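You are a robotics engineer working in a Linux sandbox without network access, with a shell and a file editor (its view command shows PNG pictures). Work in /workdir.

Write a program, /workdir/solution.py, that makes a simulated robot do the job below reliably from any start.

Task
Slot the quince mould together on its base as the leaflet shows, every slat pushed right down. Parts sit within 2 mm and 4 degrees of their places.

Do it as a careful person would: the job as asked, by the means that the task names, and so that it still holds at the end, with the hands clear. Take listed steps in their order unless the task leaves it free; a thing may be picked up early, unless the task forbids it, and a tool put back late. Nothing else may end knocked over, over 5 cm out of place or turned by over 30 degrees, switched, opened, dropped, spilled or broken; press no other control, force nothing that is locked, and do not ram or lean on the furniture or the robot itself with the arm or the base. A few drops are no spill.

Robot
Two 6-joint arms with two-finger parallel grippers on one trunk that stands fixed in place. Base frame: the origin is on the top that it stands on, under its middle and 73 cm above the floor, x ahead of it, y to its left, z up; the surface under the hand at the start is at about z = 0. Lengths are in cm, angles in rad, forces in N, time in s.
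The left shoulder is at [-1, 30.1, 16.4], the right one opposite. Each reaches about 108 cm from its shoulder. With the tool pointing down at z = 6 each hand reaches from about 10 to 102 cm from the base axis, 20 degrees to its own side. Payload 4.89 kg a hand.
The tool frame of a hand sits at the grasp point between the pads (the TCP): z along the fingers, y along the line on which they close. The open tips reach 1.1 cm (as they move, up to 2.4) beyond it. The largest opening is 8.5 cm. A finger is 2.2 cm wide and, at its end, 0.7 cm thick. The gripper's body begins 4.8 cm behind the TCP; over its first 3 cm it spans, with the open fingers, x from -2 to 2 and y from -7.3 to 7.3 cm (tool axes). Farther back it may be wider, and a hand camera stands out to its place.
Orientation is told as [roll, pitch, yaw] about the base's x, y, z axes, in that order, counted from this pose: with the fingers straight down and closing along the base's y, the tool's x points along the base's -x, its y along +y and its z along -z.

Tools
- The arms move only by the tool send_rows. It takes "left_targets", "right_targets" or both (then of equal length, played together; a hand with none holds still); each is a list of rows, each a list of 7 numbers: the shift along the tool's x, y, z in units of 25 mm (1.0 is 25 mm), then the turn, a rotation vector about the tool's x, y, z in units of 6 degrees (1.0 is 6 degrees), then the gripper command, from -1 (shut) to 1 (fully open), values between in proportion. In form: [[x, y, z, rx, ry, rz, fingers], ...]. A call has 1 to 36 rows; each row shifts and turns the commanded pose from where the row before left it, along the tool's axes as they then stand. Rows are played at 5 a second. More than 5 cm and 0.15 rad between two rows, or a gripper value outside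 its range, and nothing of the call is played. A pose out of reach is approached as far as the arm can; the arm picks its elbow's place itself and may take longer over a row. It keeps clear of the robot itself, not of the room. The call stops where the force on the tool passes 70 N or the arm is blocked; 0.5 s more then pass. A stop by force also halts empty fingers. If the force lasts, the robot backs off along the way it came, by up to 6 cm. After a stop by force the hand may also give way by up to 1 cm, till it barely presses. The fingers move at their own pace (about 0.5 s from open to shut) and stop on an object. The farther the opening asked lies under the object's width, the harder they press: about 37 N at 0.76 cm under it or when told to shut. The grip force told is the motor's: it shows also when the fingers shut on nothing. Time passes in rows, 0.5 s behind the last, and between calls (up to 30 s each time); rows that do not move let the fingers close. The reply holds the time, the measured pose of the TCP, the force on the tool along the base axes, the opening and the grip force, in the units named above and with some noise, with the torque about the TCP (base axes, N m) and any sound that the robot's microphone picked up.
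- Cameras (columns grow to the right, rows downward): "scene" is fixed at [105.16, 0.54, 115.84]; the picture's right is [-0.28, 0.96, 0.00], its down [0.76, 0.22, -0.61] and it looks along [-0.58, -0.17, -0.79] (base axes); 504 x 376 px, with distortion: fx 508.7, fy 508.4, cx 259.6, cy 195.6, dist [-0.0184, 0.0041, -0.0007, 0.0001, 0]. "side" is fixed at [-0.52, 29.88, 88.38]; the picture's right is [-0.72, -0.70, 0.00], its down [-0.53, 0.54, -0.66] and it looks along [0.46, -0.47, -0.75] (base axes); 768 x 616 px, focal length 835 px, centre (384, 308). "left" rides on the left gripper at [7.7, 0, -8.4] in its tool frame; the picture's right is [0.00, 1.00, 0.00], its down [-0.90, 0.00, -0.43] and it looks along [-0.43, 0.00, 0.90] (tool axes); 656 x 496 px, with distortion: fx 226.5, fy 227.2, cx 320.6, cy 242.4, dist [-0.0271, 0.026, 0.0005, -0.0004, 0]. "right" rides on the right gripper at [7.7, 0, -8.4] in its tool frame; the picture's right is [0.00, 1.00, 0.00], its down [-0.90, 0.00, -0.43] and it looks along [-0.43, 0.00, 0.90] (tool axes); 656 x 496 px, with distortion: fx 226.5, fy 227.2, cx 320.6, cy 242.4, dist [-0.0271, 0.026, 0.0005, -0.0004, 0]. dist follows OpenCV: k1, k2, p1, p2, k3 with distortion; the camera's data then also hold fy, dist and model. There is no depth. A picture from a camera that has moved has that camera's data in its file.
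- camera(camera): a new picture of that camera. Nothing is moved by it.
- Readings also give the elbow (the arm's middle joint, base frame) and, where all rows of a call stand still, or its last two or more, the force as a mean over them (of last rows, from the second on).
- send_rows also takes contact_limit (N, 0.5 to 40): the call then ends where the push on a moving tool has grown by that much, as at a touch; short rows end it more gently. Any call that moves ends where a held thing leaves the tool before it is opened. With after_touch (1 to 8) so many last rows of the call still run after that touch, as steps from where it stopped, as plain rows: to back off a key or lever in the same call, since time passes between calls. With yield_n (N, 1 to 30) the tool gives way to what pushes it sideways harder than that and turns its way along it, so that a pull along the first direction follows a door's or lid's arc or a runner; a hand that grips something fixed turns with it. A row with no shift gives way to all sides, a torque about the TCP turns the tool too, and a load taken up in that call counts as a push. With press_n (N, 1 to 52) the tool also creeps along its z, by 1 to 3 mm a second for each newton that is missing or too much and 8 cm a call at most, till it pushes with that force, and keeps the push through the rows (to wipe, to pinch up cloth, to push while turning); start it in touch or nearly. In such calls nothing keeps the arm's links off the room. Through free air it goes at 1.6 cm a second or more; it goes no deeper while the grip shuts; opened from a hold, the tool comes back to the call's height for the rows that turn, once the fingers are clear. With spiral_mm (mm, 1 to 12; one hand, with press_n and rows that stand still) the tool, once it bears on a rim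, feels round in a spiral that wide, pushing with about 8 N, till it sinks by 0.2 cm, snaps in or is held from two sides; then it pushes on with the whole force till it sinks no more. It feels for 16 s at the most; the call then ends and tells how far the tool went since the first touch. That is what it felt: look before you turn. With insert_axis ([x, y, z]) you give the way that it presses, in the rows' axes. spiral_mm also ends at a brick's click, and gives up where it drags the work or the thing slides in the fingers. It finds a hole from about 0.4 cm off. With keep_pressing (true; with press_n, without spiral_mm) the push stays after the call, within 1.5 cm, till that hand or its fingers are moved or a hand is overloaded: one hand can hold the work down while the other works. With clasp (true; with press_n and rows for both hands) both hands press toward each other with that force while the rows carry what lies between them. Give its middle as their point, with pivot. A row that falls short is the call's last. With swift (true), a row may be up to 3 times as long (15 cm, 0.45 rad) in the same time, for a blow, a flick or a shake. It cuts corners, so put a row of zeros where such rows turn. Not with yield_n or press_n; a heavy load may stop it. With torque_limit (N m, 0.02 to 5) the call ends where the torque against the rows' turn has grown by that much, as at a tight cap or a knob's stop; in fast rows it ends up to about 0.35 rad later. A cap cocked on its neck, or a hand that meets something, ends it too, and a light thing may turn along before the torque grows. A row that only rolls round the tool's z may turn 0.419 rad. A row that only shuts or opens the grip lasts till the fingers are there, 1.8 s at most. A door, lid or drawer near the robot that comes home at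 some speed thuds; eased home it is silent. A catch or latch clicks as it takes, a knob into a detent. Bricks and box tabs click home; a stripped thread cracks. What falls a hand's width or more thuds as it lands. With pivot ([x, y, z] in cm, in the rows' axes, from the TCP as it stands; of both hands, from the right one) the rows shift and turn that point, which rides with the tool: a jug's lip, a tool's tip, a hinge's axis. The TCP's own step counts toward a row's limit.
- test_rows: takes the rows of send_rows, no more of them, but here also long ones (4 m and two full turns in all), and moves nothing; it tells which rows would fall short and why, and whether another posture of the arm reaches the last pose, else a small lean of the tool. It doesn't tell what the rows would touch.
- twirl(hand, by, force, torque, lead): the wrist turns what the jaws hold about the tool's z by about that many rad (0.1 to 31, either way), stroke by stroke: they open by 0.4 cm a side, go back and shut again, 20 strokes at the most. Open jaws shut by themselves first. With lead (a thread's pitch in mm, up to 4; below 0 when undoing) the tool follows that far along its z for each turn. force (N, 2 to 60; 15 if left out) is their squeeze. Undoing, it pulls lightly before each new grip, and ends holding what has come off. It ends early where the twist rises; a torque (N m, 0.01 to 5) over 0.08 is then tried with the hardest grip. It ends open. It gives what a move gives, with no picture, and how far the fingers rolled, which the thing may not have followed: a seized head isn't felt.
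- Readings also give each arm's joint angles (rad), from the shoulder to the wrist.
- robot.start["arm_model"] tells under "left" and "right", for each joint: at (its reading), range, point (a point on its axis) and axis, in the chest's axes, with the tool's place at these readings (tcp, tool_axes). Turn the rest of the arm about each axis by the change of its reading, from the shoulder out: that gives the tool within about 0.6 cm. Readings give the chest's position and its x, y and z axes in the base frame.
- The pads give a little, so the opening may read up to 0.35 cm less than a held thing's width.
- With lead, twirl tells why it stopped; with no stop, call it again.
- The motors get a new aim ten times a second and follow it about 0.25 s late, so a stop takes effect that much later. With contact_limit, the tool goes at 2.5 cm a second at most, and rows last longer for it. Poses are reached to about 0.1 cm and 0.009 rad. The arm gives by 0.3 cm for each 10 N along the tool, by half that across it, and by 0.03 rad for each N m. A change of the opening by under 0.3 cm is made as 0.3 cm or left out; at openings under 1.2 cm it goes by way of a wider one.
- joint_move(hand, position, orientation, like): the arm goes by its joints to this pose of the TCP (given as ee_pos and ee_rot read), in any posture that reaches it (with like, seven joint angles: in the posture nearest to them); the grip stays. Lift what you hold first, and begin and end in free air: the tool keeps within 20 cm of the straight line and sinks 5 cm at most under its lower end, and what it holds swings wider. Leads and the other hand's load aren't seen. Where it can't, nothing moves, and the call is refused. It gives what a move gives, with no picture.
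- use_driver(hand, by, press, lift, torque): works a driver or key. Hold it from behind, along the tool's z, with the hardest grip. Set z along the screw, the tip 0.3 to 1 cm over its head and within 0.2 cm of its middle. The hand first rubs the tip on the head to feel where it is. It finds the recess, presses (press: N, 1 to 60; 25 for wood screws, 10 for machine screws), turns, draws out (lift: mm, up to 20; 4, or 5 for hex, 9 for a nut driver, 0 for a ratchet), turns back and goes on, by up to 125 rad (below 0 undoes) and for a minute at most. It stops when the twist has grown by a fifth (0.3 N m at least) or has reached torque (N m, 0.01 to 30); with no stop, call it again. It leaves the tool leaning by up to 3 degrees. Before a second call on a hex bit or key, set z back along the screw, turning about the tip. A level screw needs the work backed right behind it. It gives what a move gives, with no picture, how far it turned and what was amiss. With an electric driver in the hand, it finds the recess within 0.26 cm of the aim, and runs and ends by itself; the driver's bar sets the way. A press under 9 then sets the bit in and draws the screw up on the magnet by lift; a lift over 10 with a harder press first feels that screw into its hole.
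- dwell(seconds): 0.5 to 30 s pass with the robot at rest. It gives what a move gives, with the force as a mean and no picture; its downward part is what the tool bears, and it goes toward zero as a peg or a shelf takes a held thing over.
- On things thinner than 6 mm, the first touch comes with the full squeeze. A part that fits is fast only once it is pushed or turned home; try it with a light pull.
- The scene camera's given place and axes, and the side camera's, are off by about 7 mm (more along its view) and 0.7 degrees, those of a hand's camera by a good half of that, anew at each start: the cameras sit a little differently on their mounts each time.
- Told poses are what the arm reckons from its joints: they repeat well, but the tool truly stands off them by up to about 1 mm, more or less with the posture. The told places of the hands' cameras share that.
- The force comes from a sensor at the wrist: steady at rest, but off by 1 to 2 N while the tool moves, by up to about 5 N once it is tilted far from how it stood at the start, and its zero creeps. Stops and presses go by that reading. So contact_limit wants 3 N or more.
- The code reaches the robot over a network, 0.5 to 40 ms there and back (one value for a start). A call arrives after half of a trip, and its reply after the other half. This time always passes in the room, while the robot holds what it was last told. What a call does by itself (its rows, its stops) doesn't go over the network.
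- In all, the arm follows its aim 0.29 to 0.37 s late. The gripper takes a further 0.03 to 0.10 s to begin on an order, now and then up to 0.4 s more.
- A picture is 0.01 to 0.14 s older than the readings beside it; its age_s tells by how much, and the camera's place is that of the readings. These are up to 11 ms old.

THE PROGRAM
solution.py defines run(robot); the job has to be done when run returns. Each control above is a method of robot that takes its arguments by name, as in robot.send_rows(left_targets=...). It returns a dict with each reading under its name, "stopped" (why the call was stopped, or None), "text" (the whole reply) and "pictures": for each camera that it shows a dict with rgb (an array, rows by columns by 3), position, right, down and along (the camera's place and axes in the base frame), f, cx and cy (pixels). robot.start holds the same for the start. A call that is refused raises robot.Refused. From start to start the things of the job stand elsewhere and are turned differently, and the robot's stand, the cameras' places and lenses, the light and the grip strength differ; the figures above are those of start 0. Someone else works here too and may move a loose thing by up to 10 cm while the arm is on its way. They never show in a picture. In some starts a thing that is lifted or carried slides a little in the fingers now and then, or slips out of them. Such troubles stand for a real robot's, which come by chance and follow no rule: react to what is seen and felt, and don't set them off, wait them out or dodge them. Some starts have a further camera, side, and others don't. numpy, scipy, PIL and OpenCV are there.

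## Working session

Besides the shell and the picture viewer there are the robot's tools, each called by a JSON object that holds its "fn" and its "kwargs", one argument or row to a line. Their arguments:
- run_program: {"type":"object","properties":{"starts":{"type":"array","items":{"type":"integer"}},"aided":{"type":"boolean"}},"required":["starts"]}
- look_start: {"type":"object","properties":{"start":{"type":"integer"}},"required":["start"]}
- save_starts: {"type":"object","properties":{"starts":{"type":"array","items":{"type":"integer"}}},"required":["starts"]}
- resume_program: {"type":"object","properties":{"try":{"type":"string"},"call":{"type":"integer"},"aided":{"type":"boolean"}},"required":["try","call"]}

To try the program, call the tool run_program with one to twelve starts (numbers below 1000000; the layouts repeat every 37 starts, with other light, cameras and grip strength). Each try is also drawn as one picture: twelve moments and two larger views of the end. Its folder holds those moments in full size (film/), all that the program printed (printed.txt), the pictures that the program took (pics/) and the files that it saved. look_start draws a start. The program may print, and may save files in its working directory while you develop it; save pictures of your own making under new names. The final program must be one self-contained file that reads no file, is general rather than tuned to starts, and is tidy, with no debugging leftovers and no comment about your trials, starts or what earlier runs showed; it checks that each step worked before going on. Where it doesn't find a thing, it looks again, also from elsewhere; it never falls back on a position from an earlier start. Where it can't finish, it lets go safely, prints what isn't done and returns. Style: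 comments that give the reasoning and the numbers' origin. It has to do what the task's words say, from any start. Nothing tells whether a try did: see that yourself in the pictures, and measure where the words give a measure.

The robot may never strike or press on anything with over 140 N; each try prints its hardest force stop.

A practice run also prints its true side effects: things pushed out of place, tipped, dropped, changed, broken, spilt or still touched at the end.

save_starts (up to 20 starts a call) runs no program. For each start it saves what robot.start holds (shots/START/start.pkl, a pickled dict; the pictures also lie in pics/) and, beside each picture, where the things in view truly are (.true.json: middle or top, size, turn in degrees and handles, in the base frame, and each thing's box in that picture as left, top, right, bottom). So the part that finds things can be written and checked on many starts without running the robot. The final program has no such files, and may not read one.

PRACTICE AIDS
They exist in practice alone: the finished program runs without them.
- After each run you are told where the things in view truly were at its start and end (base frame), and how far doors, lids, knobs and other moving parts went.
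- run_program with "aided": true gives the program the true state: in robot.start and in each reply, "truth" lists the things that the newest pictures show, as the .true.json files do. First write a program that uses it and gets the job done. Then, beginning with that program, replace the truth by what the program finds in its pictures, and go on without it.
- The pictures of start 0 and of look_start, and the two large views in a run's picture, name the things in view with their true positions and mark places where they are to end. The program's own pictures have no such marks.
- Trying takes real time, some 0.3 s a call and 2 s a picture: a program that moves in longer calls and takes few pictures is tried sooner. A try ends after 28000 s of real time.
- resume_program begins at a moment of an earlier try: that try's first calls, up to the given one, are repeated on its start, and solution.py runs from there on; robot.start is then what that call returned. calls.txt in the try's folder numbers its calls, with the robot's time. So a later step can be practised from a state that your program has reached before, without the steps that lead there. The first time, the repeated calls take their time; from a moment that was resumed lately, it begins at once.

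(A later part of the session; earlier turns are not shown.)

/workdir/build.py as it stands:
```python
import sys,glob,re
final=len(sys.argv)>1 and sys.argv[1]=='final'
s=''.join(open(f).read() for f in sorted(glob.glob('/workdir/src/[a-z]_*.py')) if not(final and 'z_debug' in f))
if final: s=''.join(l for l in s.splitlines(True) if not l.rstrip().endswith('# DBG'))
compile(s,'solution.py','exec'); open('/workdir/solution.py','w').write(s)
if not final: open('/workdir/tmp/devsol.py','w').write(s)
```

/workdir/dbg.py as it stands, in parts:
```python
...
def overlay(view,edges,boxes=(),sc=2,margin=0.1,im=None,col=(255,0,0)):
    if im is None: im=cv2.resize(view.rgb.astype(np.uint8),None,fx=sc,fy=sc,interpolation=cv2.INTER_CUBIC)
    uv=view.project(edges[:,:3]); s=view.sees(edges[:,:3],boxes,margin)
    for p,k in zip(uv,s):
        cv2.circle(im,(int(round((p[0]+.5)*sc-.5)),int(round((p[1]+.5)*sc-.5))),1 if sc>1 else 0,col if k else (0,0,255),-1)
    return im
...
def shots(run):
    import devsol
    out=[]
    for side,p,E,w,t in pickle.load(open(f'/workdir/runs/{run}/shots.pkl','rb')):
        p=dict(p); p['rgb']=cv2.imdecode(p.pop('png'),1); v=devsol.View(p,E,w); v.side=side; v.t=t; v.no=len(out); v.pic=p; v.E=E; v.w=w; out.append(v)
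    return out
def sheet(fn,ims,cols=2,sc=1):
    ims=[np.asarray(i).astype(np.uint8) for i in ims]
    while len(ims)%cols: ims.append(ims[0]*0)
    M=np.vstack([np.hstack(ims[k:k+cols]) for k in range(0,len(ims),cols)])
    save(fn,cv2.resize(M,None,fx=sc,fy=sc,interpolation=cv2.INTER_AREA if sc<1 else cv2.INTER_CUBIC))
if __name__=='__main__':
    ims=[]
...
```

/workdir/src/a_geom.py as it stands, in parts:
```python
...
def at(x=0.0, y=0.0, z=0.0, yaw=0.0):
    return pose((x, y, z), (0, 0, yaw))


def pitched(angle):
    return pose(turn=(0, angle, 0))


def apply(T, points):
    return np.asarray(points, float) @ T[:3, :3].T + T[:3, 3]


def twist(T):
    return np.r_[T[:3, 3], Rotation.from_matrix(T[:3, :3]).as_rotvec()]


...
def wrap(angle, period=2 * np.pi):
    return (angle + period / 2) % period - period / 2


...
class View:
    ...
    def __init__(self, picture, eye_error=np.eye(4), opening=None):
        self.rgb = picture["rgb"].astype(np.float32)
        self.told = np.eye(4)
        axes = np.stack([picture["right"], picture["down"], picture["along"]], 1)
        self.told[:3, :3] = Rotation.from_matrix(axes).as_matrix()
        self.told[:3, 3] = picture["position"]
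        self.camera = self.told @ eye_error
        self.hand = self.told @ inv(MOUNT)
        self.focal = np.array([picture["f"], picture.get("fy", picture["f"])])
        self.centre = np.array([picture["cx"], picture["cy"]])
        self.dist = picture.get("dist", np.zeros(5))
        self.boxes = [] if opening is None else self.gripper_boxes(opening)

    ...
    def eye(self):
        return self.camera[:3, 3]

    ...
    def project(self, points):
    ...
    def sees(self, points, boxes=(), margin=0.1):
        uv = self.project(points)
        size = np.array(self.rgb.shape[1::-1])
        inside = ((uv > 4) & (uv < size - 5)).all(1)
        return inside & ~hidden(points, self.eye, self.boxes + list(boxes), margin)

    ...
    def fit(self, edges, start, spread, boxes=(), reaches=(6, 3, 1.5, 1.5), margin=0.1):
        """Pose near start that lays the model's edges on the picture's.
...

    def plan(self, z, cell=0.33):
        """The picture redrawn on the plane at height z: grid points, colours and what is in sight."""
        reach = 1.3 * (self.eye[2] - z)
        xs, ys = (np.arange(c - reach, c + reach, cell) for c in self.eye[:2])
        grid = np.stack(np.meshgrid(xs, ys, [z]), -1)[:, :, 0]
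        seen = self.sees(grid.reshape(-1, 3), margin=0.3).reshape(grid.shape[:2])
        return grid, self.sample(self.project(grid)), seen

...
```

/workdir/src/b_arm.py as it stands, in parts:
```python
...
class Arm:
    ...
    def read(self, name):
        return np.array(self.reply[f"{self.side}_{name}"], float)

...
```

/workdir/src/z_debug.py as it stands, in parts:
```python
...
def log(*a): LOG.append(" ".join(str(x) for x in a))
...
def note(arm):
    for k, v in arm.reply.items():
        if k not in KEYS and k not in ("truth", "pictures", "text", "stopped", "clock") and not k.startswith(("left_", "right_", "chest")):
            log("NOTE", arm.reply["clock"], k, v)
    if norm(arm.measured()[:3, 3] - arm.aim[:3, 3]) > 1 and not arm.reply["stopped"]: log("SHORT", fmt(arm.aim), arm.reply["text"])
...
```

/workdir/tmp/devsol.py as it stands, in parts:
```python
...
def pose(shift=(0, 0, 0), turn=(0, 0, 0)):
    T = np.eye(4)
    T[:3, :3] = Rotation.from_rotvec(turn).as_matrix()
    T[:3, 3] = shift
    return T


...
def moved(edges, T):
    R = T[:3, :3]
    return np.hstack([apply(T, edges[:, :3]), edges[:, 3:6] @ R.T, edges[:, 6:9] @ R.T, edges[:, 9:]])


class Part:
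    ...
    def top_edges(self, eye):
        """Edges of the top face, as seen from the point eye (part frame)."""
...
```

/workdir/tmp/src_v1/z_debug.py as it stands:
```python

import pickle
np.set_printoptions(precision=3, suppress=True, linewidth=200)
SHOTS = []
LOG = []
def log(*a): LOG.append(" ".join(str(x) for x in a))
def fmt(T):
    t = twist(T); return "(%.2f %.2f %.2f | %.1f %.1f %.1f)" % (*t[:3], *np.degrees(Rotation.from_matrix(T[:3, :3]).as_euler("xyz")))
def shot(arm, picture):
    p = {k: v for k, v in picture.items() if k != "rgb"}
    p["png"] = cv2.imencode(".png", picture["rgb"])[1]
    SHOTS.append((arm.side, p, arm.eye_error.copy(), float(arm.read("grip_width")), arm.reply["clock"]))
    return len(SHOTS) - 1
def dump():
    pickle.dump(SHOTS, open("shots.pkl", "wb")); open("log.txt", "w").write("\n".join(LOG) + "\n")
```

```bash
cd /workdir && sed -i 's/not k.startswith(("left_", "right_", "chest"))/not k.startswith(("left", "right", "chest", "stopped"))/' src/z_debug.py
sed -i '/joints allow/d' runs/010_start*/log.txt
for k in 1 6 7 9 10 11 12 13 14 15 16 17; do echo "== $k"; grep -E "SLID|DROPPED|SHORT|NOTE" runs/010_start$k/log.txt | grep -v "NOTE.*stopped" | cut -c1-150 | head -6; grep -c STOP runs/010_start$k/log.txt; done; grep -v "^T " runs/010_start14/log.txt | tail -42 | cut -c1-120
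```

```text
== 1
DROPPED thin slat (35.89 -21.38 14.57 | -0.1 -0.3 9.7)
1
== 6
 SLID 14 (0.25 0.05 0.17 | -0.1 4.1 -0.1) 0.72 91
0
== 7
1
== 9
 SLID 30 (0.05 0.07 0.23 | 0.0 -0.1 -0.1) 0.68 94
0
== 10
NOTE 1.3 head pan, tilt [-0.325, 1.182]
NOTE 5.2 head pan, tilt [-0.325, 1.182]
NOTE 6.4 head pan, tilt [-0.325, 1.182]
NOTE 8.9 head pan, tilt [-0.325, 1.182]
NOTE 10.5 head pan, tilt [-0.325, 1.182]
NOTE 13.8 head pan, tilt [-0.325, 1.182]
0
== 11
0
== 12
0
== 13
1
== 14
 SLID 14 (0.11 0.04 0.51 | -0.0 -3.8 -0.1) 0.74 81
0
== 15
0
== 16
2
== 17
 SLID 63 (-2.86 0.01 0.11 | 0.1 -5.4 0.2) 0.92 107
1
 search 10 rail holder (35.34 16.30 1.69 | -0.1 -0.1 -0.1) 0.58 500
 spot 11 rail holder (32.50 16.38 1.69 | -0.3 0.0 -0.1) 0.81 558
 part 11 (32.51 16.41 6.00 | -0.0 0.0 -0.1) 0.73 116
 part 12 (0.01 0.06 0.70 | -0.0 -0.2 0.2) 0.7 73
 grasp 13 (0.01 0.01 0.71 | -0.0 -0.1 0.0) 0.63 66 w 0.61
 grasp 14 (-0.01 0.03 0.73 | -0.0 -0.3 0.1) 0.59 61 w 0.61
 SLID 14 (0.11 0.04 0.51 | -0.0 -3.8 -0.1) 0.74 81
 spot 14 base (33.16 -6.54 2.59 | 0.0 0.2 -87.6) 0.96 632
 err [0.551 0.045 2.134] [ 0.002 -0.061 -0.001]
 grasp 15 (0.13 0.04 0.52 | 0.0 -3.6 -0.1) 0.74 81 w 0.61
 spot 15 base (33.18 -6.53 2.59 | 0.0 0.2 -87.5) 0.95 539
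 err [ 0.035 -0.009 -0.015] [ 0.003 -0.001 -0.002]
  in [-0.6   0.1   0.2  -0.02 -0.1  -0.02]
  slid [-0.3  -0.4   0.5   0.05 -0.03 -0.01]
  level [-0.4   1.5   4.2  -0.36  0.01 -0.05]
 grasp 16 (0.09 0.05 0.49 | -0.0 -3.7 -0.0) 0.71 77 w 0.61
 spot 16 base (33.15 -6.51 2.61 | 0.0 0.1 -87.5) 0.95 606
 err [0.09  0.053 2.945] [ 0.003  0.    -0.001]
 grasp 17 (0.09 0.05 0.53 | -0.0 -3.8 -0.1) 0.72 78 w 0.61
 spot 17 base (33.18 -6.51 2.61 | 0.0 0.1 -87.5) 0.96 546
 err [ 0.041 -0.004  0.075] [ 0.003 -0.    -0.001]
  in [ 0.   -0.7  -0.1   0.11 -0.01 -0.01]
  slid [ 0.2  -0.4  -0.3   0.07  0.03  0.  ]
  level [ 0.3  -1.2   1.7  -0.3  -0.05  0.01]
 grasp 18 (0.09 0.04 0.52 | -0.0 -3.6 -0.1) 0.75 82 w 0.61
 spot 18 base (33.14 -6.53 2.59 | 0.0 0.2 -87.6) 0.95 602
 err [ 0.05  -0.001  3.   ] [0.001 0.004 0.001]
 grasp 19 (0.08 0.05 0.52 | -0.0 -3.7 -0.0) 0.8 87 w 0.61
 spot 19 base (33.18 -6.52 2.63 | 0.0 0.1 -87.5) 0.95 535
 err [-0.05   0.002 -0.054] [0.001 0.003 0.001]
  in [ 0.3  -0.2  -0.3   0.02  0.02 -0.03]
  slid [ 0.4  -0.5  -0.2   0.05  0.02 -0.05]
  level [ 0.    0.9   2.7  -0.33 -0.01 -0.04]
 grasp 20 (0.08 0.04 0.49 | -0.0 -3.7 -0.1) 0.71 77 w 0.61
 spot 20 base (33.14 -6.49 2.60 | 0.0 0.2 -87.5) 0.95 611
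 err [ 0.067 -0.019  3.012] [-0.003 -0.001 -0.001]
 grasp 21 (0.08 0.05 0.52 | -0.0 -3.6 -0.1) 0.72 79 w 0.61
 spot 21 base (33.18 -6.52 2.59 | 0.0 0.1 -87.5) 0.95 538
 err [-0.079 -0.007  0.044] [-0.002  0.001 -0.   ]
  in [-0.3  -0.5   0.    0.08 -0.05 -0.01]
  slid [-0.4  -0.6   0.    0.09 -0.07  0.  ]
  level [ 0.    0.5   2.7  -0.22 -0.04 -0.02]
```

```bash
cd /workdir && sed -i '/head pan/d' runs/010_start*/log.txt; sed -i 's/"chest", "stopped"/"chest", "stopped", "head"/' src/z_debug.py; grep -v "^T " runs/010_start10/log.txt | tail -22 | cut -c1-420 | head -12; echo; grep -v "^T " runs/010_start7/log.txt | tail -34 | cut -c1-130; python3 dbg.py 3 0.7 010_start7:59,60,61 010_start1:41,44,45 010_start14:13,14,15
```

```text
right_elbow: [-21.9, -32.3, 47.0]
chest position: [0.0, -0.01, 16.41]
chest axes: [[1.0, 0.0, 0.0], [0.0, 1.0, 0.0], [0.0, 0.0, 1.0]]
SHORT (26.55 -34.67 14.50 | -0.0 0.0 0.0) clock: 218.7
left_ee_pos: [51.89, 51.97, 30.08]
left_ee_rot: [0.002, -0.003, 0.0]
left_wrist_force: [-0.9, -0.1, -0.4]
left_ft_torque: [0.01, -0.16, -0.02]
left_grip_width: 2.23
left_grasp_force: 0.0
left_joint angles: [-0.503, -0.094, 0.0, 1.778, 1.689, 1.571, -0.503]
left_elbow: [2.79, 39.51, 58.69]

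 spot 58 base (33.38 -7.17 2.62 | -0.0 -0.1 82.5) 0.68 230
 spot 58 base (33.38 -7.17 2.62 | -0.0 -0.1 82.5) 0.68 230
 search 58 base (33.38 -7.17 2.62 | -0.0 -0.0 82.5) 0.68 231
 search 58 base (32.64 -12.80 2.56 | 0.0 0.0 82.6) 0.39 91
 search 58 base (32.95 -10.36 2.53 | 0.0 -0.0 82.6) 0.44 109
 search 58 base (31.48 17.07 2.63 | 0.0 -0.1 1.0) 0.32 104
 search 58 base (32.14 -16.53 2.53 | -0.0 0.1 82.6) 0.35 104
 spot 59 base (33.33 -7.19 2.58 | 0.1 -0.0 82.5) 0.68 326
 spot 59 base (33.33 -7.19 2.57 | 0.1 -0.0 82.4) 0.68 326
 search 59 base (33.33 -7.19 2.58 | 0.1 -0.0 82.5) 0.68 328
 search 59 base (35.33 9.78 2.58 | 0.0 -0.0 83.8) 0.25 136
 search 59 base (32.93 16.87 2.61 | -0.0 -0.0 0.2) 0.46 212
 search 59 base (34.97 -38.73 2.55 | -0.0 0.0 94.0) 0.54 208
 search 59 base (34.45 -31.38 2.56 | -0.0 -0.0 94.1) 0.29 125
 spot 60 base (33.19 -7.41 2.79 | 0.0 -0.1 82.3) 0.59 244
 spot 60 base (33.18 -7.41 2.79 | 0.0 -0.1 82.3) 0.59 244
 search 60 base (34.24 -32.47 2.66 | -0.1 0.0 94.2) 0.31 145
 search 60 base (34.77 -39.60 2.62 | -0.0 -0.0 94.2) 0.35 158
 search 60 base (33.19 -7.40 2.79 | 0.0 -0.1 82.3) 0.59 244
 search 60 base (28.28 9.53 2.52 | 0.0 0.2 90.0) 0.38 137
 search 60 base (34.59 9.41 2.58 | -0.1 0.1 88.8) 0.32 101
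 spot 61 base (32.98 -7.11 2.66 | -0.0 0.0 82.6) 0.55 177
 spot 61 base (32.96 -7.10 2.66 | -0.0 0.0 82.5) 0.55 179
 search 61 base (32.96 -7.11 2.66 | -0.0 0.0 82.6) 0.55 177
 search 61 base (32.78 14.77 2.57 | -0.0 -0.0 0.1) 0.29 167
 search 61 base (32.77 17.62 2.54 | -0.0 -0.0 0.4) 0.31 184
 search 61 base (36.81 -12.87 2.60 | 0.0 -0.0 -6.9) 0.47 135
 spot 62 base (33.34 -7.22 2.51 | 0.2 -0.1 82.5) 0.65 315
 spot 62 base (33.31 -7.78 2.76 | -0.0 -0.7 82.4) 0.45 227
 search 62 base (33.31 -7.78 2.77 | -0.0 -0.7 82.4) 0.46 229
 search 62 base (33.75 -4.04 2.49 | 0.0 0.1 82.5) 0.4 180
 search 62 base (33.09 -9.06 2.52 | 0.0 -0.0 82.5) 0.34 177
 search 62 base (34.15 -1.02 2.44 | 0.0 0.1 82.5) 0.55 225
 search 62 base (34.94 4.84 2.52 | 0.1 0.0 82.4) 0.53 173
```

View /workdir/tmp/a.png

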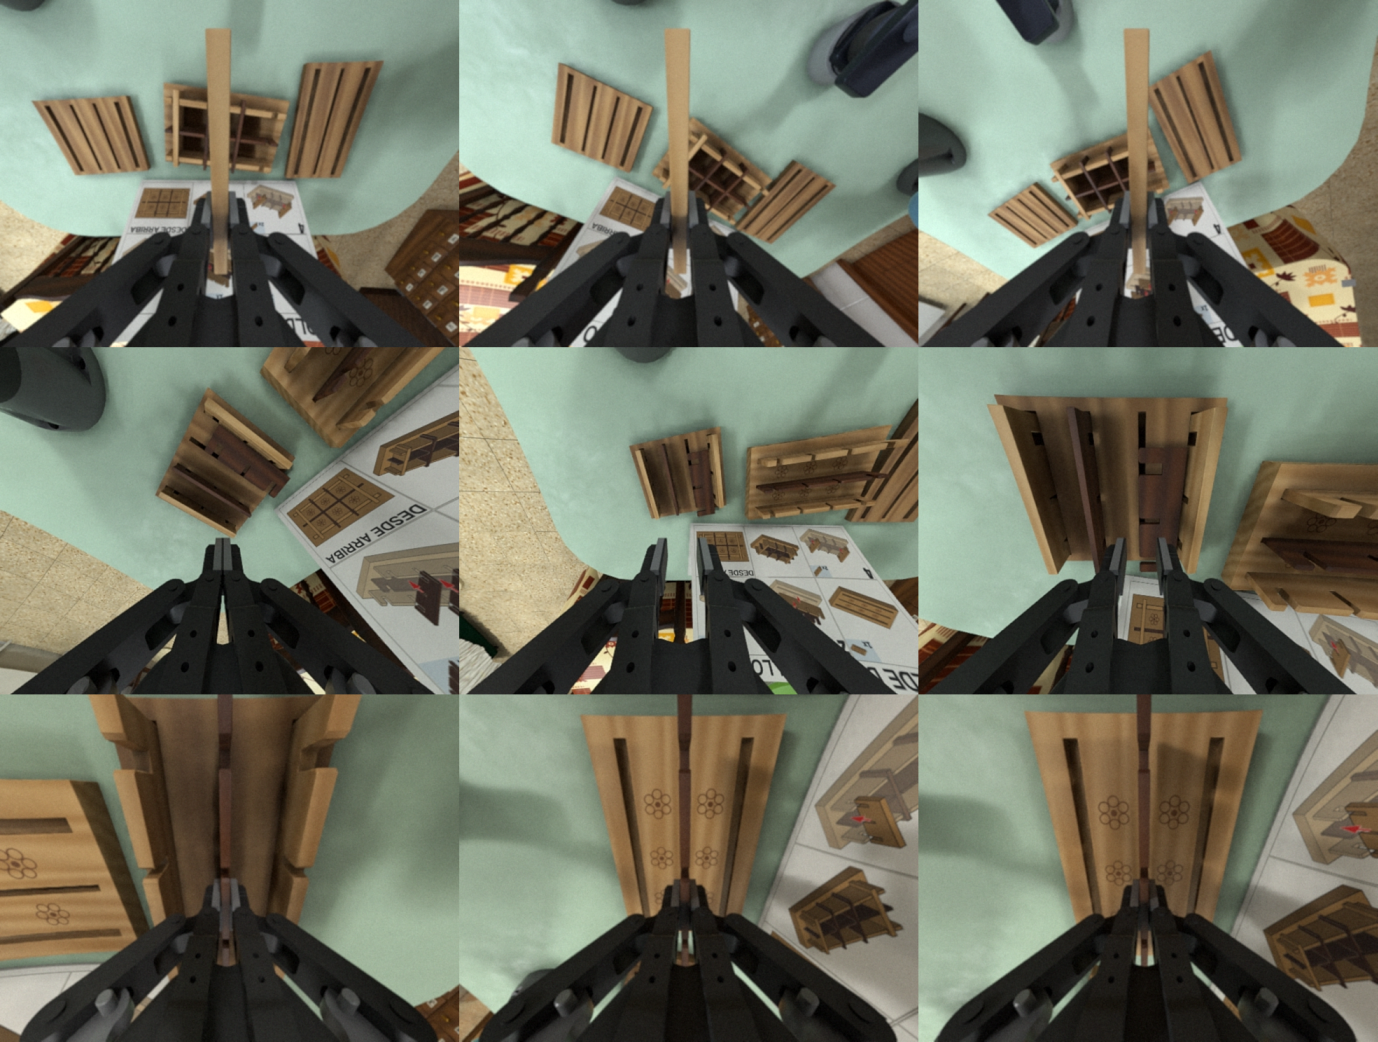

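```bash
cd /workdir && cat > tmp/t4.py <<'E'
import re,sys,ast,numpy as np
sys.path.insert(0,'/workdir/tmp'); import devsol as D
from scipy.spatial.transform import Rotation as R
for run,ids in (('010_start14',(13,14,15,16,18,20)),('010_start6',(13,14,15,16)),('010_start9',(29,30,31)),('010_start17',(62,63,64,65))):
    L=open(f'runs/{run}/log.txt').read().split('\n')
    for i in ids:
        l=[x for x in L if x.startswith(f'T {i} ')][0]
        h=[float(x) for x in re.search(r'hand \((.*?)\)',l).group(1).replace('|','').split()]
        H=np.eye(4); H[:3,3]=h[:3]; H[:3,:3]=R.from_euler('xyz',h[3:],degrees=True).as_matrix()
        th=ast.literal_eval(l[l.index('['):])
        t=min([q for q in th if q[0].endswith(('rail','slat'))],key=lambda q:np.linalg.norm(np.array(q[1])-H[:3,3]))
        c=D.apply(D.inv(H),t[1])
        est=[x for x in L if x.startswith((f' grasp {i} ',f' SLID {i} '))]
        e=[float(x) for x in re.search(r'\((.*?)\)',est[-1]).group(1).replace('|','').split()] if est else None
        hh=2.6 if 'rail' in t[0] else 2.25
        print(run,i,t[0],'true centre',c.round(2),'tilt',t[3],'handpitch',h[4],'| est centre',np.round([e[0]-hh*np.sin(np.radians(e[4])),e[1],e[2]-hh],2),'pitch',e[4])
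E
python3 tmp/t4.py; grep -B1 -A25 SHORT runs/010_start10/log.txt | grep -v "^T " | sed -n 1,26p | cut -c1-400 | grep -E "SHORT|right|short|fell"
```

```text
010_start14 13 middle rail true centre [ 0.07  0.02 -1.9 ] tilt 0 handpitch 0.0 | est centre [ 0.01  0.01 -1.89] pitch -0.1
010_start14 14 middle rail true centre [ 0.03  0.05 -1.94] tilt 2 handpitch -1.9 | est centre [ 0.28  0.04 -2.09] pitch -3.8
010_start14 15 middle rail true centre [ 0.02  0.   -1.91] tilt 1 handpitch 1.3 | est centre [ 0.29  0.04 -2.08] pitch -3.6
010_start14 16 middle rail true centre [ 0.    0.06 -1.92] tilt 1 handpitch 1.5 | est centre [ 0.26  0.05 -2.11] pitch -3.7
010_start14 18 middle rail true centre [ 0.04  0.1  -2.  ] tilt 1 handpitch 1.6 | est centre [ 0.25  0.04 -2.08] pitch -3.6
010_start14 20 middle rail true centre [-0.02 -0.   -2.  ] tilt 0 handpitch 1.4 | est centre [ 0.25  0.04 -2.11] pitch -3.7
010_start6 13 middle rail true centre [ 0.01  0.03 -1.95] tilt 0 handpitch 0.2 | est centre [ 0.    0.03 -1.85] pitch -0.3
010_start6 14 middle rail true centre [-0.1   0.03 -2.41] tilt 2 handpitch -2.1 | est centre [ 0.06  0.05 -2.43] pitch 4.1
010_start6 15 middle rail true centre [-0.11  0.03 -2.48] tilt 6 handpitch -6.2 | est centre [-0.    0.05 -2.36] pitch 4.2
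010_start6 16 middle rail true centre [-0.07  0.01 -2.48] tilt 6 handpitch -6.2 | est centre [-0.04  0.05 -2.34] pitch 4.0
010_start9 29 side rail true centre [ 0.1  -0.01 -1.94] tilt 0 handpitch 0.0 | est centre [ 0.06  0.06 -1.85] pitch -0.0
010_start9 30 side rail true centre [ 0.14 -0.03 -2.46] tilt 2 handpitch -2.3 | est centre [ 0.05  0.07 -2.37] pitch -0.1
010_start9 31 side rail true centre [ 0.14  0.01 -2.44] tilt 2 handpitch -2.3 | est centre [ 0.05  0.07 -2.37] pitch 0.0
010_start17 62 end slat true centre [-2.65  0.13 -1.74] tilt 0 handpitch 0.2 | est centre [-2.65  0.04 -1.74] pitch 0.1
010_start17 63 end slat true centre [-2.78  0.05 -2.15] tilt 5 handpitch -0.1 | est centre [-2.65  0.01 -2.14] pitch -5.4
010_start17 64 end slat true centre [-2.73  0.13 -2.1 ] tilt 1 handpitch 5.4 | est centre [-2.67  0.01 -2.13] pitch -5.2
010_start17 65 end slat true centre [-2.74  0.15 -2.16] tilt 1 handpitch 5.4 | est centre [-2.66  0.01 -2.11] pitch -5.0
NOTE 173.0 right hand out of reach, approached as far as the arm can row 1 (row 1: the arm would meet the robot's body; short by 1.2 cm and 0.0 rad)
SHORT (26.54 -34.68 8.29 | 0.0 0.0 0.1) clock: 173.0
right_ee_pos: [26.58, -34.6, 9.46]
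right_ee_rot: [-0.002, 0.002, 0.002]
right_wrist_force: [-0.3, -0.7, 0.1]
right_ft_torque: [0.11, -0.04, 0.01]
right_grip_width: 2.41
right_grasp_force: 0.0
right_joint angles: [-0.312, -0.77, 0.0, 2.684, 1.915, 1.573, -0.314]
right_elbow: [-21.91, -32.19, 46.88]
right hand out of reach, approached as far as the arm can: row 1 (row 1: the arm would meet the robot's body; short by 1.2 cm and 0.0 rad)
NOTE 173.9 right hand out of reach, approached as far as the arm can row 1 (row 1: the arm would meet the robot's body; short by 0.5 cm and 0.0 rad)
SHORT (26.54 -34.68 4.79 | 0.0 0.0 0.1) clock: 173.9
```

```bash
cd /workdir
cat > tmp/t1.py <<'E'
import sys; sys.path.insert(0,'/workdir')
from dbg import *
import devsol as D
ims=[]
for run,i,t in (('010_start14',13,.6),('010_start14',15,.6),('010_start6',15,.6),('010_start9',30,1.),('010_start11',15,.6),('010_start12',15,.6),('010_start13',15,.6)):
    v=shots(run)[i]
    im=(255*(v.rgb/255)**0.6)[0:440,295:365]
    ims.append(im)
sheet('tmp/a.png',ims,7,2.8)
E
python3 tmp/t1.py
```

```text
(no output)
```

View /workdir/tmp/a.png

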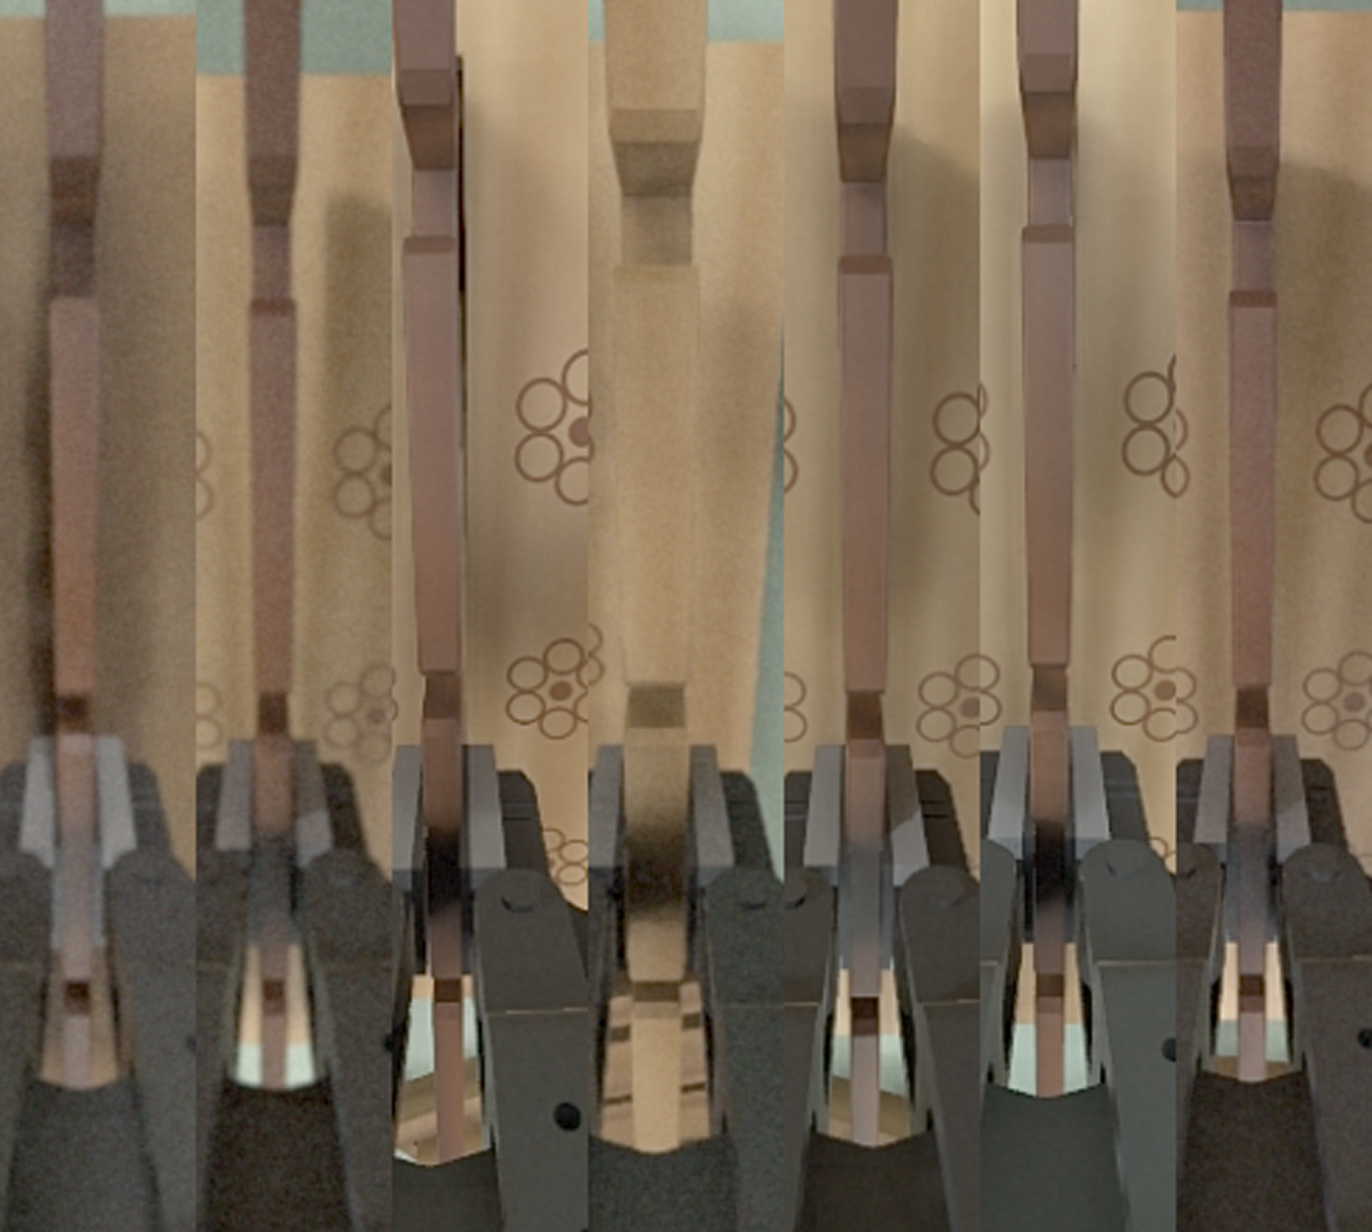

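```bash
cd /workdir && cat > tmp/t1.py <<'E'
import sys; sys.path.insert(0,'/workdir')
from dbg import *
import devsol as D
ims=[]
for run,i,t,g,rail in (('010_start14',15,.6,(0.01,0.03,0.71),1),('010_start6',15,.6,(0,0.04,0.2),1),('010_start9',30,1.,(0.05,0.07,0.23),1),('010_start11',15,.6,(0,0.04,0.72),1),('008_start6',40,.6,(-2.6,0.04,-0.93),0),('010_start7',60,1.,(-2.6,0.04,0.5),0)):
    v=shots(run)[i]; p=D.Part('t',rail,t,0,None); T=v.hand@D.pose(g)
    v.rgb=255*(v.rgb/255)**0.6
    im=overlay(v,D.moved(p.top_edges(D.apply(D.inv(T),v.eye)),T),sc=3,margin=0)
    ims.append(im[0:1260,290*3:370*3])
sheet('tmp/a.png',ims,6,1)
E
python3 tmp/t1.py; for k in 7 13 16 17; do grep -v "^T " runs/010_start$k/log.txt | grep -B4 -A3 STOP | grep -v "^NOTE" | cut -c1-110 | head -9; echo; done
```

```text
  down [ 0.5   0.   -0.3  -0.02  0.    0.  ] (-9.29 0.05 6.32 | -0.1 -0.2 -90.2)
  down [-0.1   0.    0.7  -0.02 -0.02 -0.01] (-9.28 0.02 5.33 | -0.1 -0.2 -90.2)
  down [ 0.2   0.3   0.3  -0.08  0.01  0.  ] (-9.30 0.02 4.51 | -0.1 -0.3 -90.2)
STOP right stopped in row 2 (right hand): the force on the tool changed by as much as was asked; the commanded
  down [ 0.8   0.6   0.4  -0.11  0.04  0.01] (-9.29 -0.00 4.50 | -0.1 -0.3 -90.2)
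 grasp 53 (-2.57 0.06 0.72 | -0.1 -0.8 0.0) 0.73 85 w 1.01
 spot 54 base (33.33 -7.15 2.60 | 0.1 0.2 82.4) 0.79 273

  down [-0.1   0.2   0.1  -0.03 -0.02  0.02] (3.06 0.02 6.34 | 0.0 0.0 90.0)
  down [-0.3   0.    0.7  -0.03 -0.04  0.01] (3.09 0.00 5.35 | 0.0 0.0 90.0)
  down [-0.3   0.    0.3   0.02 -0.06  0.01] (3.09 0.00 4.53 | 0.0 0.0 90.0)
STOP right stopped in row 2 (right hand): the force on the tool changed by as much as was asked; the commanded
  down [-0.4   0.6   0.9  -0.07 -0.04  0.01] (3.09 0.00 4.53 | 0.0 0.0 90.0)
 grasp 49 (-2.50 0.01 0.54 | 0.0 0.3 -0.5) 0.77 85 w 0.61
 spot 50 base (32.84 -7.63 2.60 | 0.1 -0.1 -88.0) 0.94 426

  down [ 3.2   0.1   3.7  -0.12  0.18 -0.04] (3.12 0.09 7.15 | -0.0 -0.3 89.8)
  down [ 3.2  -1.1   1.2  -0.05 -0.16 -0.08] (3.09 0.08 6.47 | -0.1 -0.8 89.7)
  down [ 3.7  -1.1   2.1  -0.02 -0.18 -0.08] (3.11 0.11 5.50 | -0.1 -0.8 89.7)
STOP right stopped in row 3 (right hand): the force on the tool changed by as much as was asked; the commanded
  down [ 3.6  -1.5  -0.2   0.03 -0.11 -0.07] (3.10 0.10 5.23 | -0.1 -0.7 89.8)
STOP right stopped in row 2 (right hand): the force on the tool changed by as much as was asked; the commanded
  down [ 3.   -1.7   0.5   0.03 -0.07 -0.05] (3.10 0.10 5.23 | -0.1 -0.7 89.8)
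 grasp 54 (-2.51 -0.07 1.28 | -0.1 -2.5 -0.4) 0.63 66 w 0.59
 spot 55 base (27.39 -10.85 2.61 | -0.0 -0.1 -80.5) 0.93 424

  down [-0.3  -0.2   0.4   0.03 -0.03 -0.04] (-9.29 0.00 6.37 | 0.1 0.0 -90.0)
  down [ 0.2  -0.3   0.2   0.04  0.01 -0.04] (-9.32 0.01 5.35 | 0.1 0.0 -90.0)
  down [ 0.   -0.4   0.   -0.01 -0.03 -0.04] (-9.31 0.09 4.55 | 0.1 0.0 -90.0)
STOP right stopped in row 2 (right hand): the force on the tool changed by as much as was asked; the commanded
  down [-0.2  -0.1   0.5   0.01 -0.01 -0.03] (-9.28 0.11 4.51 | -0.0 -0.1 -90.1)
 grasp 58 (-2.59 0.03 0.56 | 0.1 -0.2 0.2) 0.85 99 w 0.99
 spot 59 base (28.65 -10.50 2.62 | -0.0 0.1 32.9) 0.93 314
```

View /workdir/tmp/a.png

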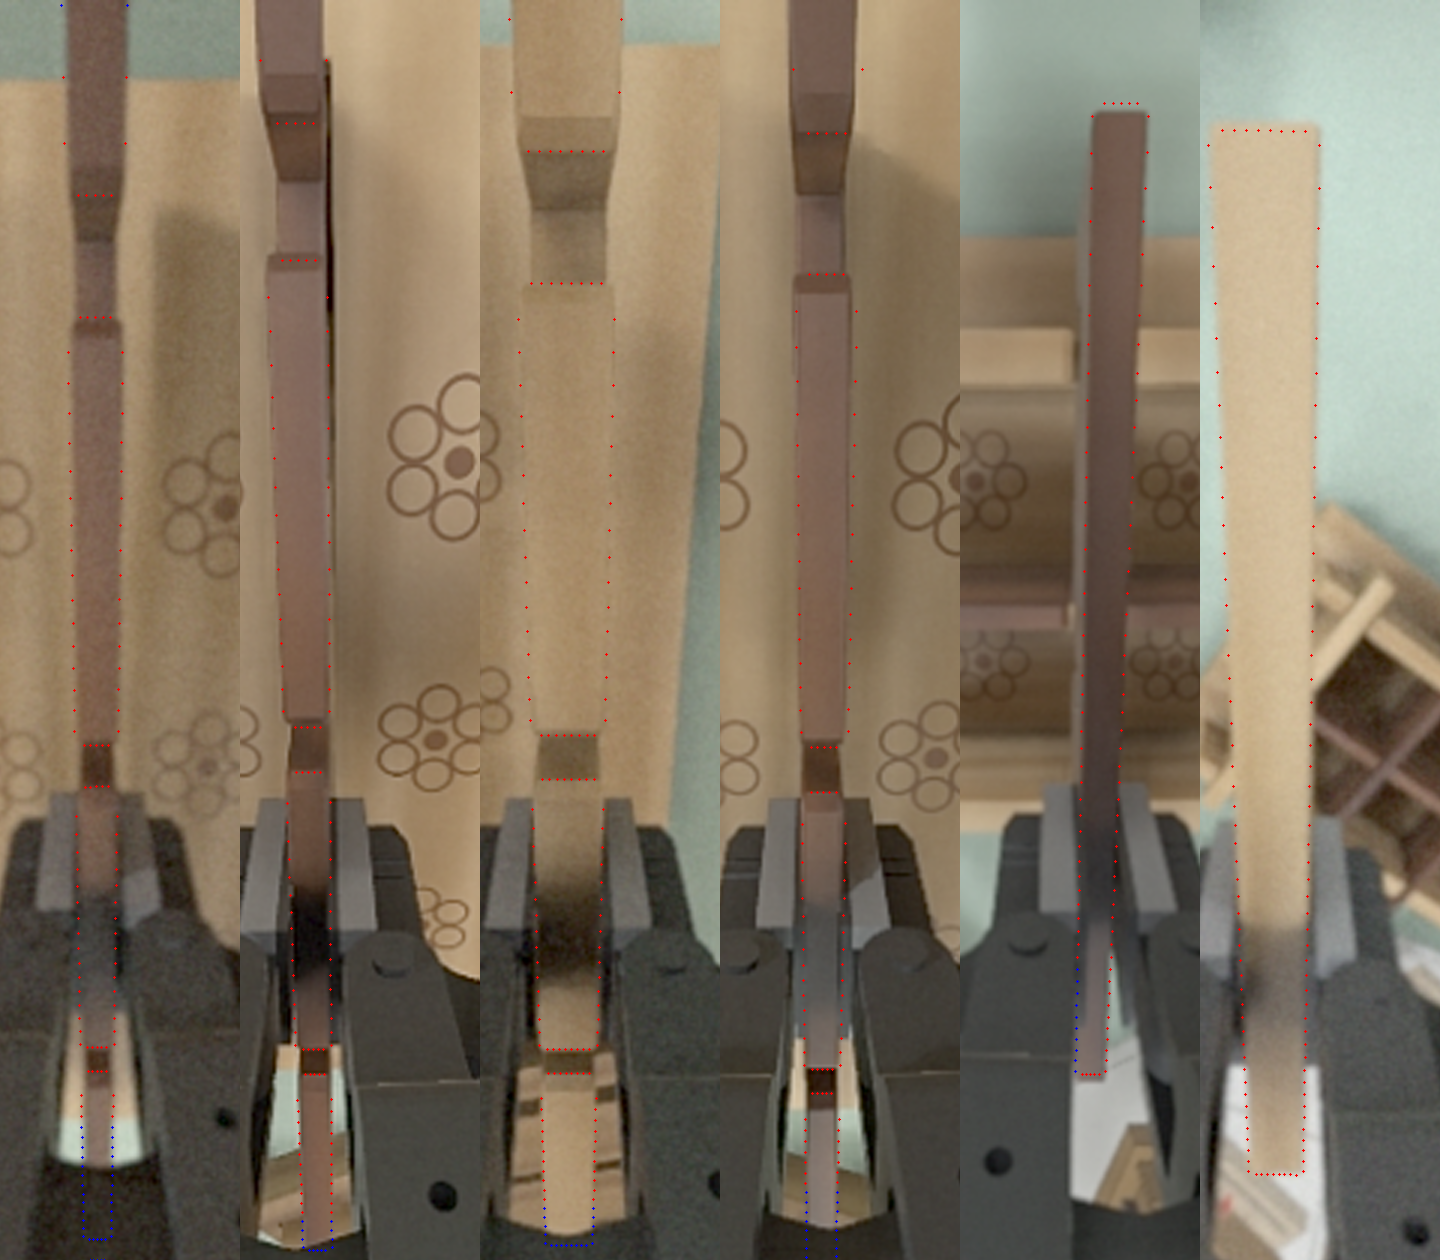

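```bash
cd /workdir
python3 - <<'E'
p='/workdir/src/a_geom.py'; s=open(p).read()
s=s.replace('''    def plan(self, z''','''    def edge_maps(self, blur):
        """For each of 8 directions, how close every pixel is to an edge that runs that way (0 to 1)."""
        if blur not in self.maps:
            smooth = cv2.GaussianBlur(self.rgb, (0, 0), 0.8)
            gy, gx = np.gradient(smooth, axis=(0, 1))
            tensor = ((gx + 1j * gy) ** 2).mean(2)
            strength = (np.sqrt(np.abs(tensor)) / (smooth.mean(2) + 25)).astype(np.float32)
            normal = np.angle(tensor) / 2
            v, u = np.indices(strength.shape, np.float32)
            crest = np.clip((strength - 0.01) / 0.025, 0, 1)
            for s in (-1, 1):
                crest *= strength >= cv2.remap(strength, u + s * np.cos(normal), v + s * np.sin(normal), cv2.INTER_LINEAR)
            lines = [crest * (np.abs(wrap(normal - np.pi / 2 - k * np.pi / 8, np.pi)) < 0.33) for k in range(8)]
            self.maps[blur] = np.minimum(1, [cv2.GaussianBlur(m, (0, 0), blur) * blur * 2.5 for m in lines])
        return self.maps[blur]

    def support(self, points, along, blur):
        """How well the picture bears out edges at these points (arrays of any shape); 0 outside it."""
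        uv = self.project(points)
        d = self.project(points + 0.05 * along) - uv
        k = np.round(np.arctan2(d[..., 1], d[..., 0]) * 8 / np.pi).astype(int) % 8
        maps = self.edge_maps(blur)
        pixel = np.round(uv).astype(int)
        inside = np.clip(pixel, 0, (maps.shape[2] - 1, maps.shape[1] - 1))
        return maps[k, inside[..., 1], inside[..., 0]] * (inside == pixel).all(-1)

    def plan(self, z''')
s=s.replace('''        self.boxes = [] if opening''','''        self.maps = {}
        self.boxes = [] if opening''')
s=s.replace('''def twist(T)''','''def apply_all(poses, points, shift=True):
    return np.einsum("nij,mj->nmi", poses[:, :3, :3], points) + shift * poses[:, None, :3, 3]


def twist(T)''',1)
open(p,'w').write(s)
E
python3 build.py
cat > tmp/t5.py <<'E'
import sys,re,ast,time; sys.path.insert(0,'/workdir')
from dbg import *
import devsol as D
from devsol import *
def cases(run):
    L=open(f'runs/{run}/log.txt').read().split('\n'); S=shots(run); out=[]; k=-1; order=[(1,.6),(1,1.),(1,1.),(0,.6),(0,.6),(0,1.),(0,1.)]
    n=0; last=None; g0=None
    for l in L:
        if l.startswith('PLACED'): n+=1
        m=re.match(r' (part|grasp) (\d+) \((.*?)\)',l)
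        if not m: continue
        e=[float(x) for x in m.group(3).replace('|','').split()]
        if m.group(1)=='grasp':
            if last=='part': g0=pose(e[:3],np.radians(e[3:])); c=0
            c+=1
            if c in(1,2,3): out.append((S[int(m.group(2))],order[n],g0))
        last=m.group(1)
    return out
def slid(view,part):
    start=view.hand@part.grasp
    edges=part.top_edges(apply(inv(start),view.eye))
    edges=edges[view.sees(apply(start,edges[:,:3]),margin=0)&(np.abs(apply(part.grasp,edges[:,:3])[:,0])>1.5)]
    cross=np.abs(edges[:,4])>0.5
    weight=np.where(cross,0.5/cross.sum(),0.5/(~cross).sum())
    def score(grasps,blur):
        poses=view.hand@grasps
        change=grasps@inv(part.grasp)
        pad=apply_all(change,np.array([[0,0,-1.]]))[:,0]-(0,0,-1)
        cost=(pad[:,0]/0.6)**2+(change[:,0,2]/(0.12 if part.is_rail else 0.4))**2+(pad[:,2]/np.where(pad[:,2]>0,1,4))**2
        return view.support(apply_all(poses,edges[:,:3]),apply_all(poses,edges[:,3:6],False),blur)@weight-0.1*cost
    turns=np.array([at(z=-1)@pitched(a)@at(z=1)@part.grasp for a in np.arange(-0.36,0.361,0.012)])
    shifts=np.array([at(x,0,z) for x in np.arange(-0.6,0.61,0.1) for z in np.arange(-2.6,0.81,0.1)])
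    G=(shifts[:,None]@turns).reshape(-1,4,4)
    sc=score(G,1.5)
    fits=[]
    for _ in range(8):
        g=G[sc.argmax()]
        sc[(norm(G[:,:3,3]-g[:3,3],axis=1)<0.25)&(np.abs(G[:,0,2]-g[0,2])<0.03)]=-9
        T,s,c=view.fit(edges,view.hand@g,[.3,.05,.3,0,.02,.005],reaches=(3,1.5,1.5),margin=0)
        fits.append(inv(view.hand)@T)
    sc=score(np.array(fits),0.8)
    return fits[sc.argmax()],sc.max(),score(part.grasp[None],0.8)[0]
if __name__=='__main__':
  for run in sys.argv[1:]:
    for v,(rail,t),g0 in cases(run):
        p=Part('t',rail,t,0,None); p.grasp=g0
        t0=time.time(); g,s,s0=slid(v,p); d=twist(g)-twist(g0)
        flag=abs(d[0])>.1 or abs(d[2])>.15 or abs(d[4])>.015
        if flag or s0<0.45: print(run,v.no,rail,t,'d x %.2f z %.2f pitch %.1f'%(d[0],d[2],np.degrees(d[4])),'score %.2f vs %.2f'%(s,s0),'%.1fs'%(time.time()-t0))
E
python3 tmp/t5.py 010_start14 010_start6 010_start9 010_start17 010_start16 008_start6 | head -60
```

```text
010_start14 14 1 0.6 d x 0.15 z -0.19 pitch -1.7 score 0.51 vs 0.36 1.3s
010_start14 15 1 0.6 d x 0.12 z -0.19 pitch -3.1 score 0.59 vs 0.48 1.2s
010_start6 14 1 0.6 d x -0.04 z -0.51 pitch 0.5 score 0.68 vs 0.23 1.4s
010_start6 15 1 0.6 d x -0.05 z -0.51 pitch 0.4 score 0.66 vs 0.28 1.2s
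010_start6 38 0 0.6 d x -0.37 z -0.52 pitch -6.7 score 0.82 vs 0.19 1.2s
010_start6 39 0 0.6 d x -0.26 z -0.43 pitch -5.4 score 0.80 vs 0.19 1.2s
010_start6 44 0 0.6 d x -0.13 z -0.02 pitch -2.3 score 0.80 vs 0.79 1.3s
010_start6 45 0 0.6 d x -0.02 z 0.08 pitch -1.0 score 0.77 vs 0.61 1.2s
010_start6 46 0 0.6 d x -0.24 z -0.29 pitch -4.2 score 0.76 vs 0.22 1.2s
010_start6 51 0 1.0 d x 0.20 z 0.22 pitch 2.6 score 0.83 vs 0.72 1.3s
010_start6 52 0 1.0 d x 0.09 z 0.09 pitch 1.1 score 0.75 vs 0.67 1.4s
010_start6 59 0 1.0 d x 0.23 z 0.26 pitch 3.0 score 0.83 vs 0.74 1.4s
010_start9 14 1 0.6 d x 0.13 z -0.15 pitch -1.4 score 0.65 vs 0.59 1.3s
010_start9 30 1 1.0 d x -0.01 z -0.50 pitch -0.3 score 0.54 vs 0.22 1.5s
010_start9 31 1 1.0 d x -0.01 z -0.50 pitch -0.2 score 0.72 vs 0.31 1.7s
010_start9 40 0 0.6 d x -0.11 z -0.20 pitch 3.7 score 0.87 vs 0.85 1.1s
010_start9 41 0 0.6 d x 0.00 z -0.31 pitch 2.4 score 0.76 vs 0.55 1.3s
010_start9 42 0 0.6 d x 0.02 z -0.31 pitch 3.0 score 0.66 vs 0.76 1.2s
010_start9 47 0 0.6 d x -0.05 z 0.01 pitch 3.5 score 0.83 vs 0.82 1.2s
010_start9 48 0 0.6 d x -0.03 z -0.46 pitch 2.7 score 0.82 vs 0.81 1.1s
010_start9 49 0 0.6 d x 0.04 z -0.23 pitch 3.0 score 0.84 vs 0.81 1.3s
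010_start9 56 0 1.0 d x -0.13 z -0.30 pitch -2.2 score 0.83 vs 0.37 1.3s
010_start9 57 0 1.0 d x -0.19 z -0.24 pitch -4.0 score 0.82 vs 0.34 1.2s
010_start9 62 0 1.0 d x 0.04 z -0.04 pitch 1.6 score 0.92 vs 0.91 1.4s
010_start9 63 0 1.0 d x -0.24 z -0.37 pitch -5.6 score 0.87 vs 0.28 1.2s
010_start9 64 0 1.0 d x -0.24 z -0.39 pitch -5.4 score 0.89 vs 0.30 1.4s
010_start17 14 1 0.6 d x 0.15 z -0.20 pitch -1.6 score 0.57 vs 0.47 1.2s
010_start17 21 1 1.0 d x -0.00 z -0.33 pitch 0.1 score 0.63 vs 0.27 1.7s
010_start17 22 1 1.0 d x -0.00 z -0.33 pitch 0.1 score 0.75 vs 0.40 1.4s
010_start17 29 1 1.0 d x -0.06 z -0.48 pitch -0.1 score 0.72 vs 0.39 1.8s
010_start17 30 1 1.0 d x -0.06 z -0.47 pitch -0.1 score 0.78 vs 0.43 1.5s
010_start17 40 0 0.6 d x -0.00 z 0.20 pitch 1.5 score 0.77 vs 0.68 1.4s
010_start17 47 0 0.6 d x 0.02 z 0.21 pitch 1.6 score 0.77 vs 0.79 1.4s
010_start17 48 0 0.6 d x -0.11 z -0.15 pitch -1.8 score 0.80 vs 0.62 1.2s
010_start17 56 0 1.0 d x -0.08 z -0.09 pitch -1.3 score 0.81 vs 0.81 1.5s
010_start17 63 0 1.0 d x -0.21 z -0.36 pitch -5.2 score 0.68 vs 0.25 1.5s
010_start17 64 0 1.0 d x -0.20 z -0.36 pitch -5.0 score 0.82 vs 0.26 1.4s
010_start16 14 1 0.6 d x 0.11 z -0.14 pitch -1.2 score 0.63 vs 0.58 1.4s
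010_start16 37 0 0.6 d x 0.09 z 0.24 pitch 2.2 score 0.82 vs 0.67 1.4s
010_start16 44 0 0.6 d x 0.13 z 0.18 pitch 1.9 score 0.78 vs 0.77 1.2s
010_start16 59 0 1.0 d x -0.07 z -0.09 pitch -0.9 score 0.64 vs 0.57 1.4s
008_start6 40 0 0.6 d x 0.08 z -1.36 pitch -0.1 score 0.83 vs 0.04 1.2s
```

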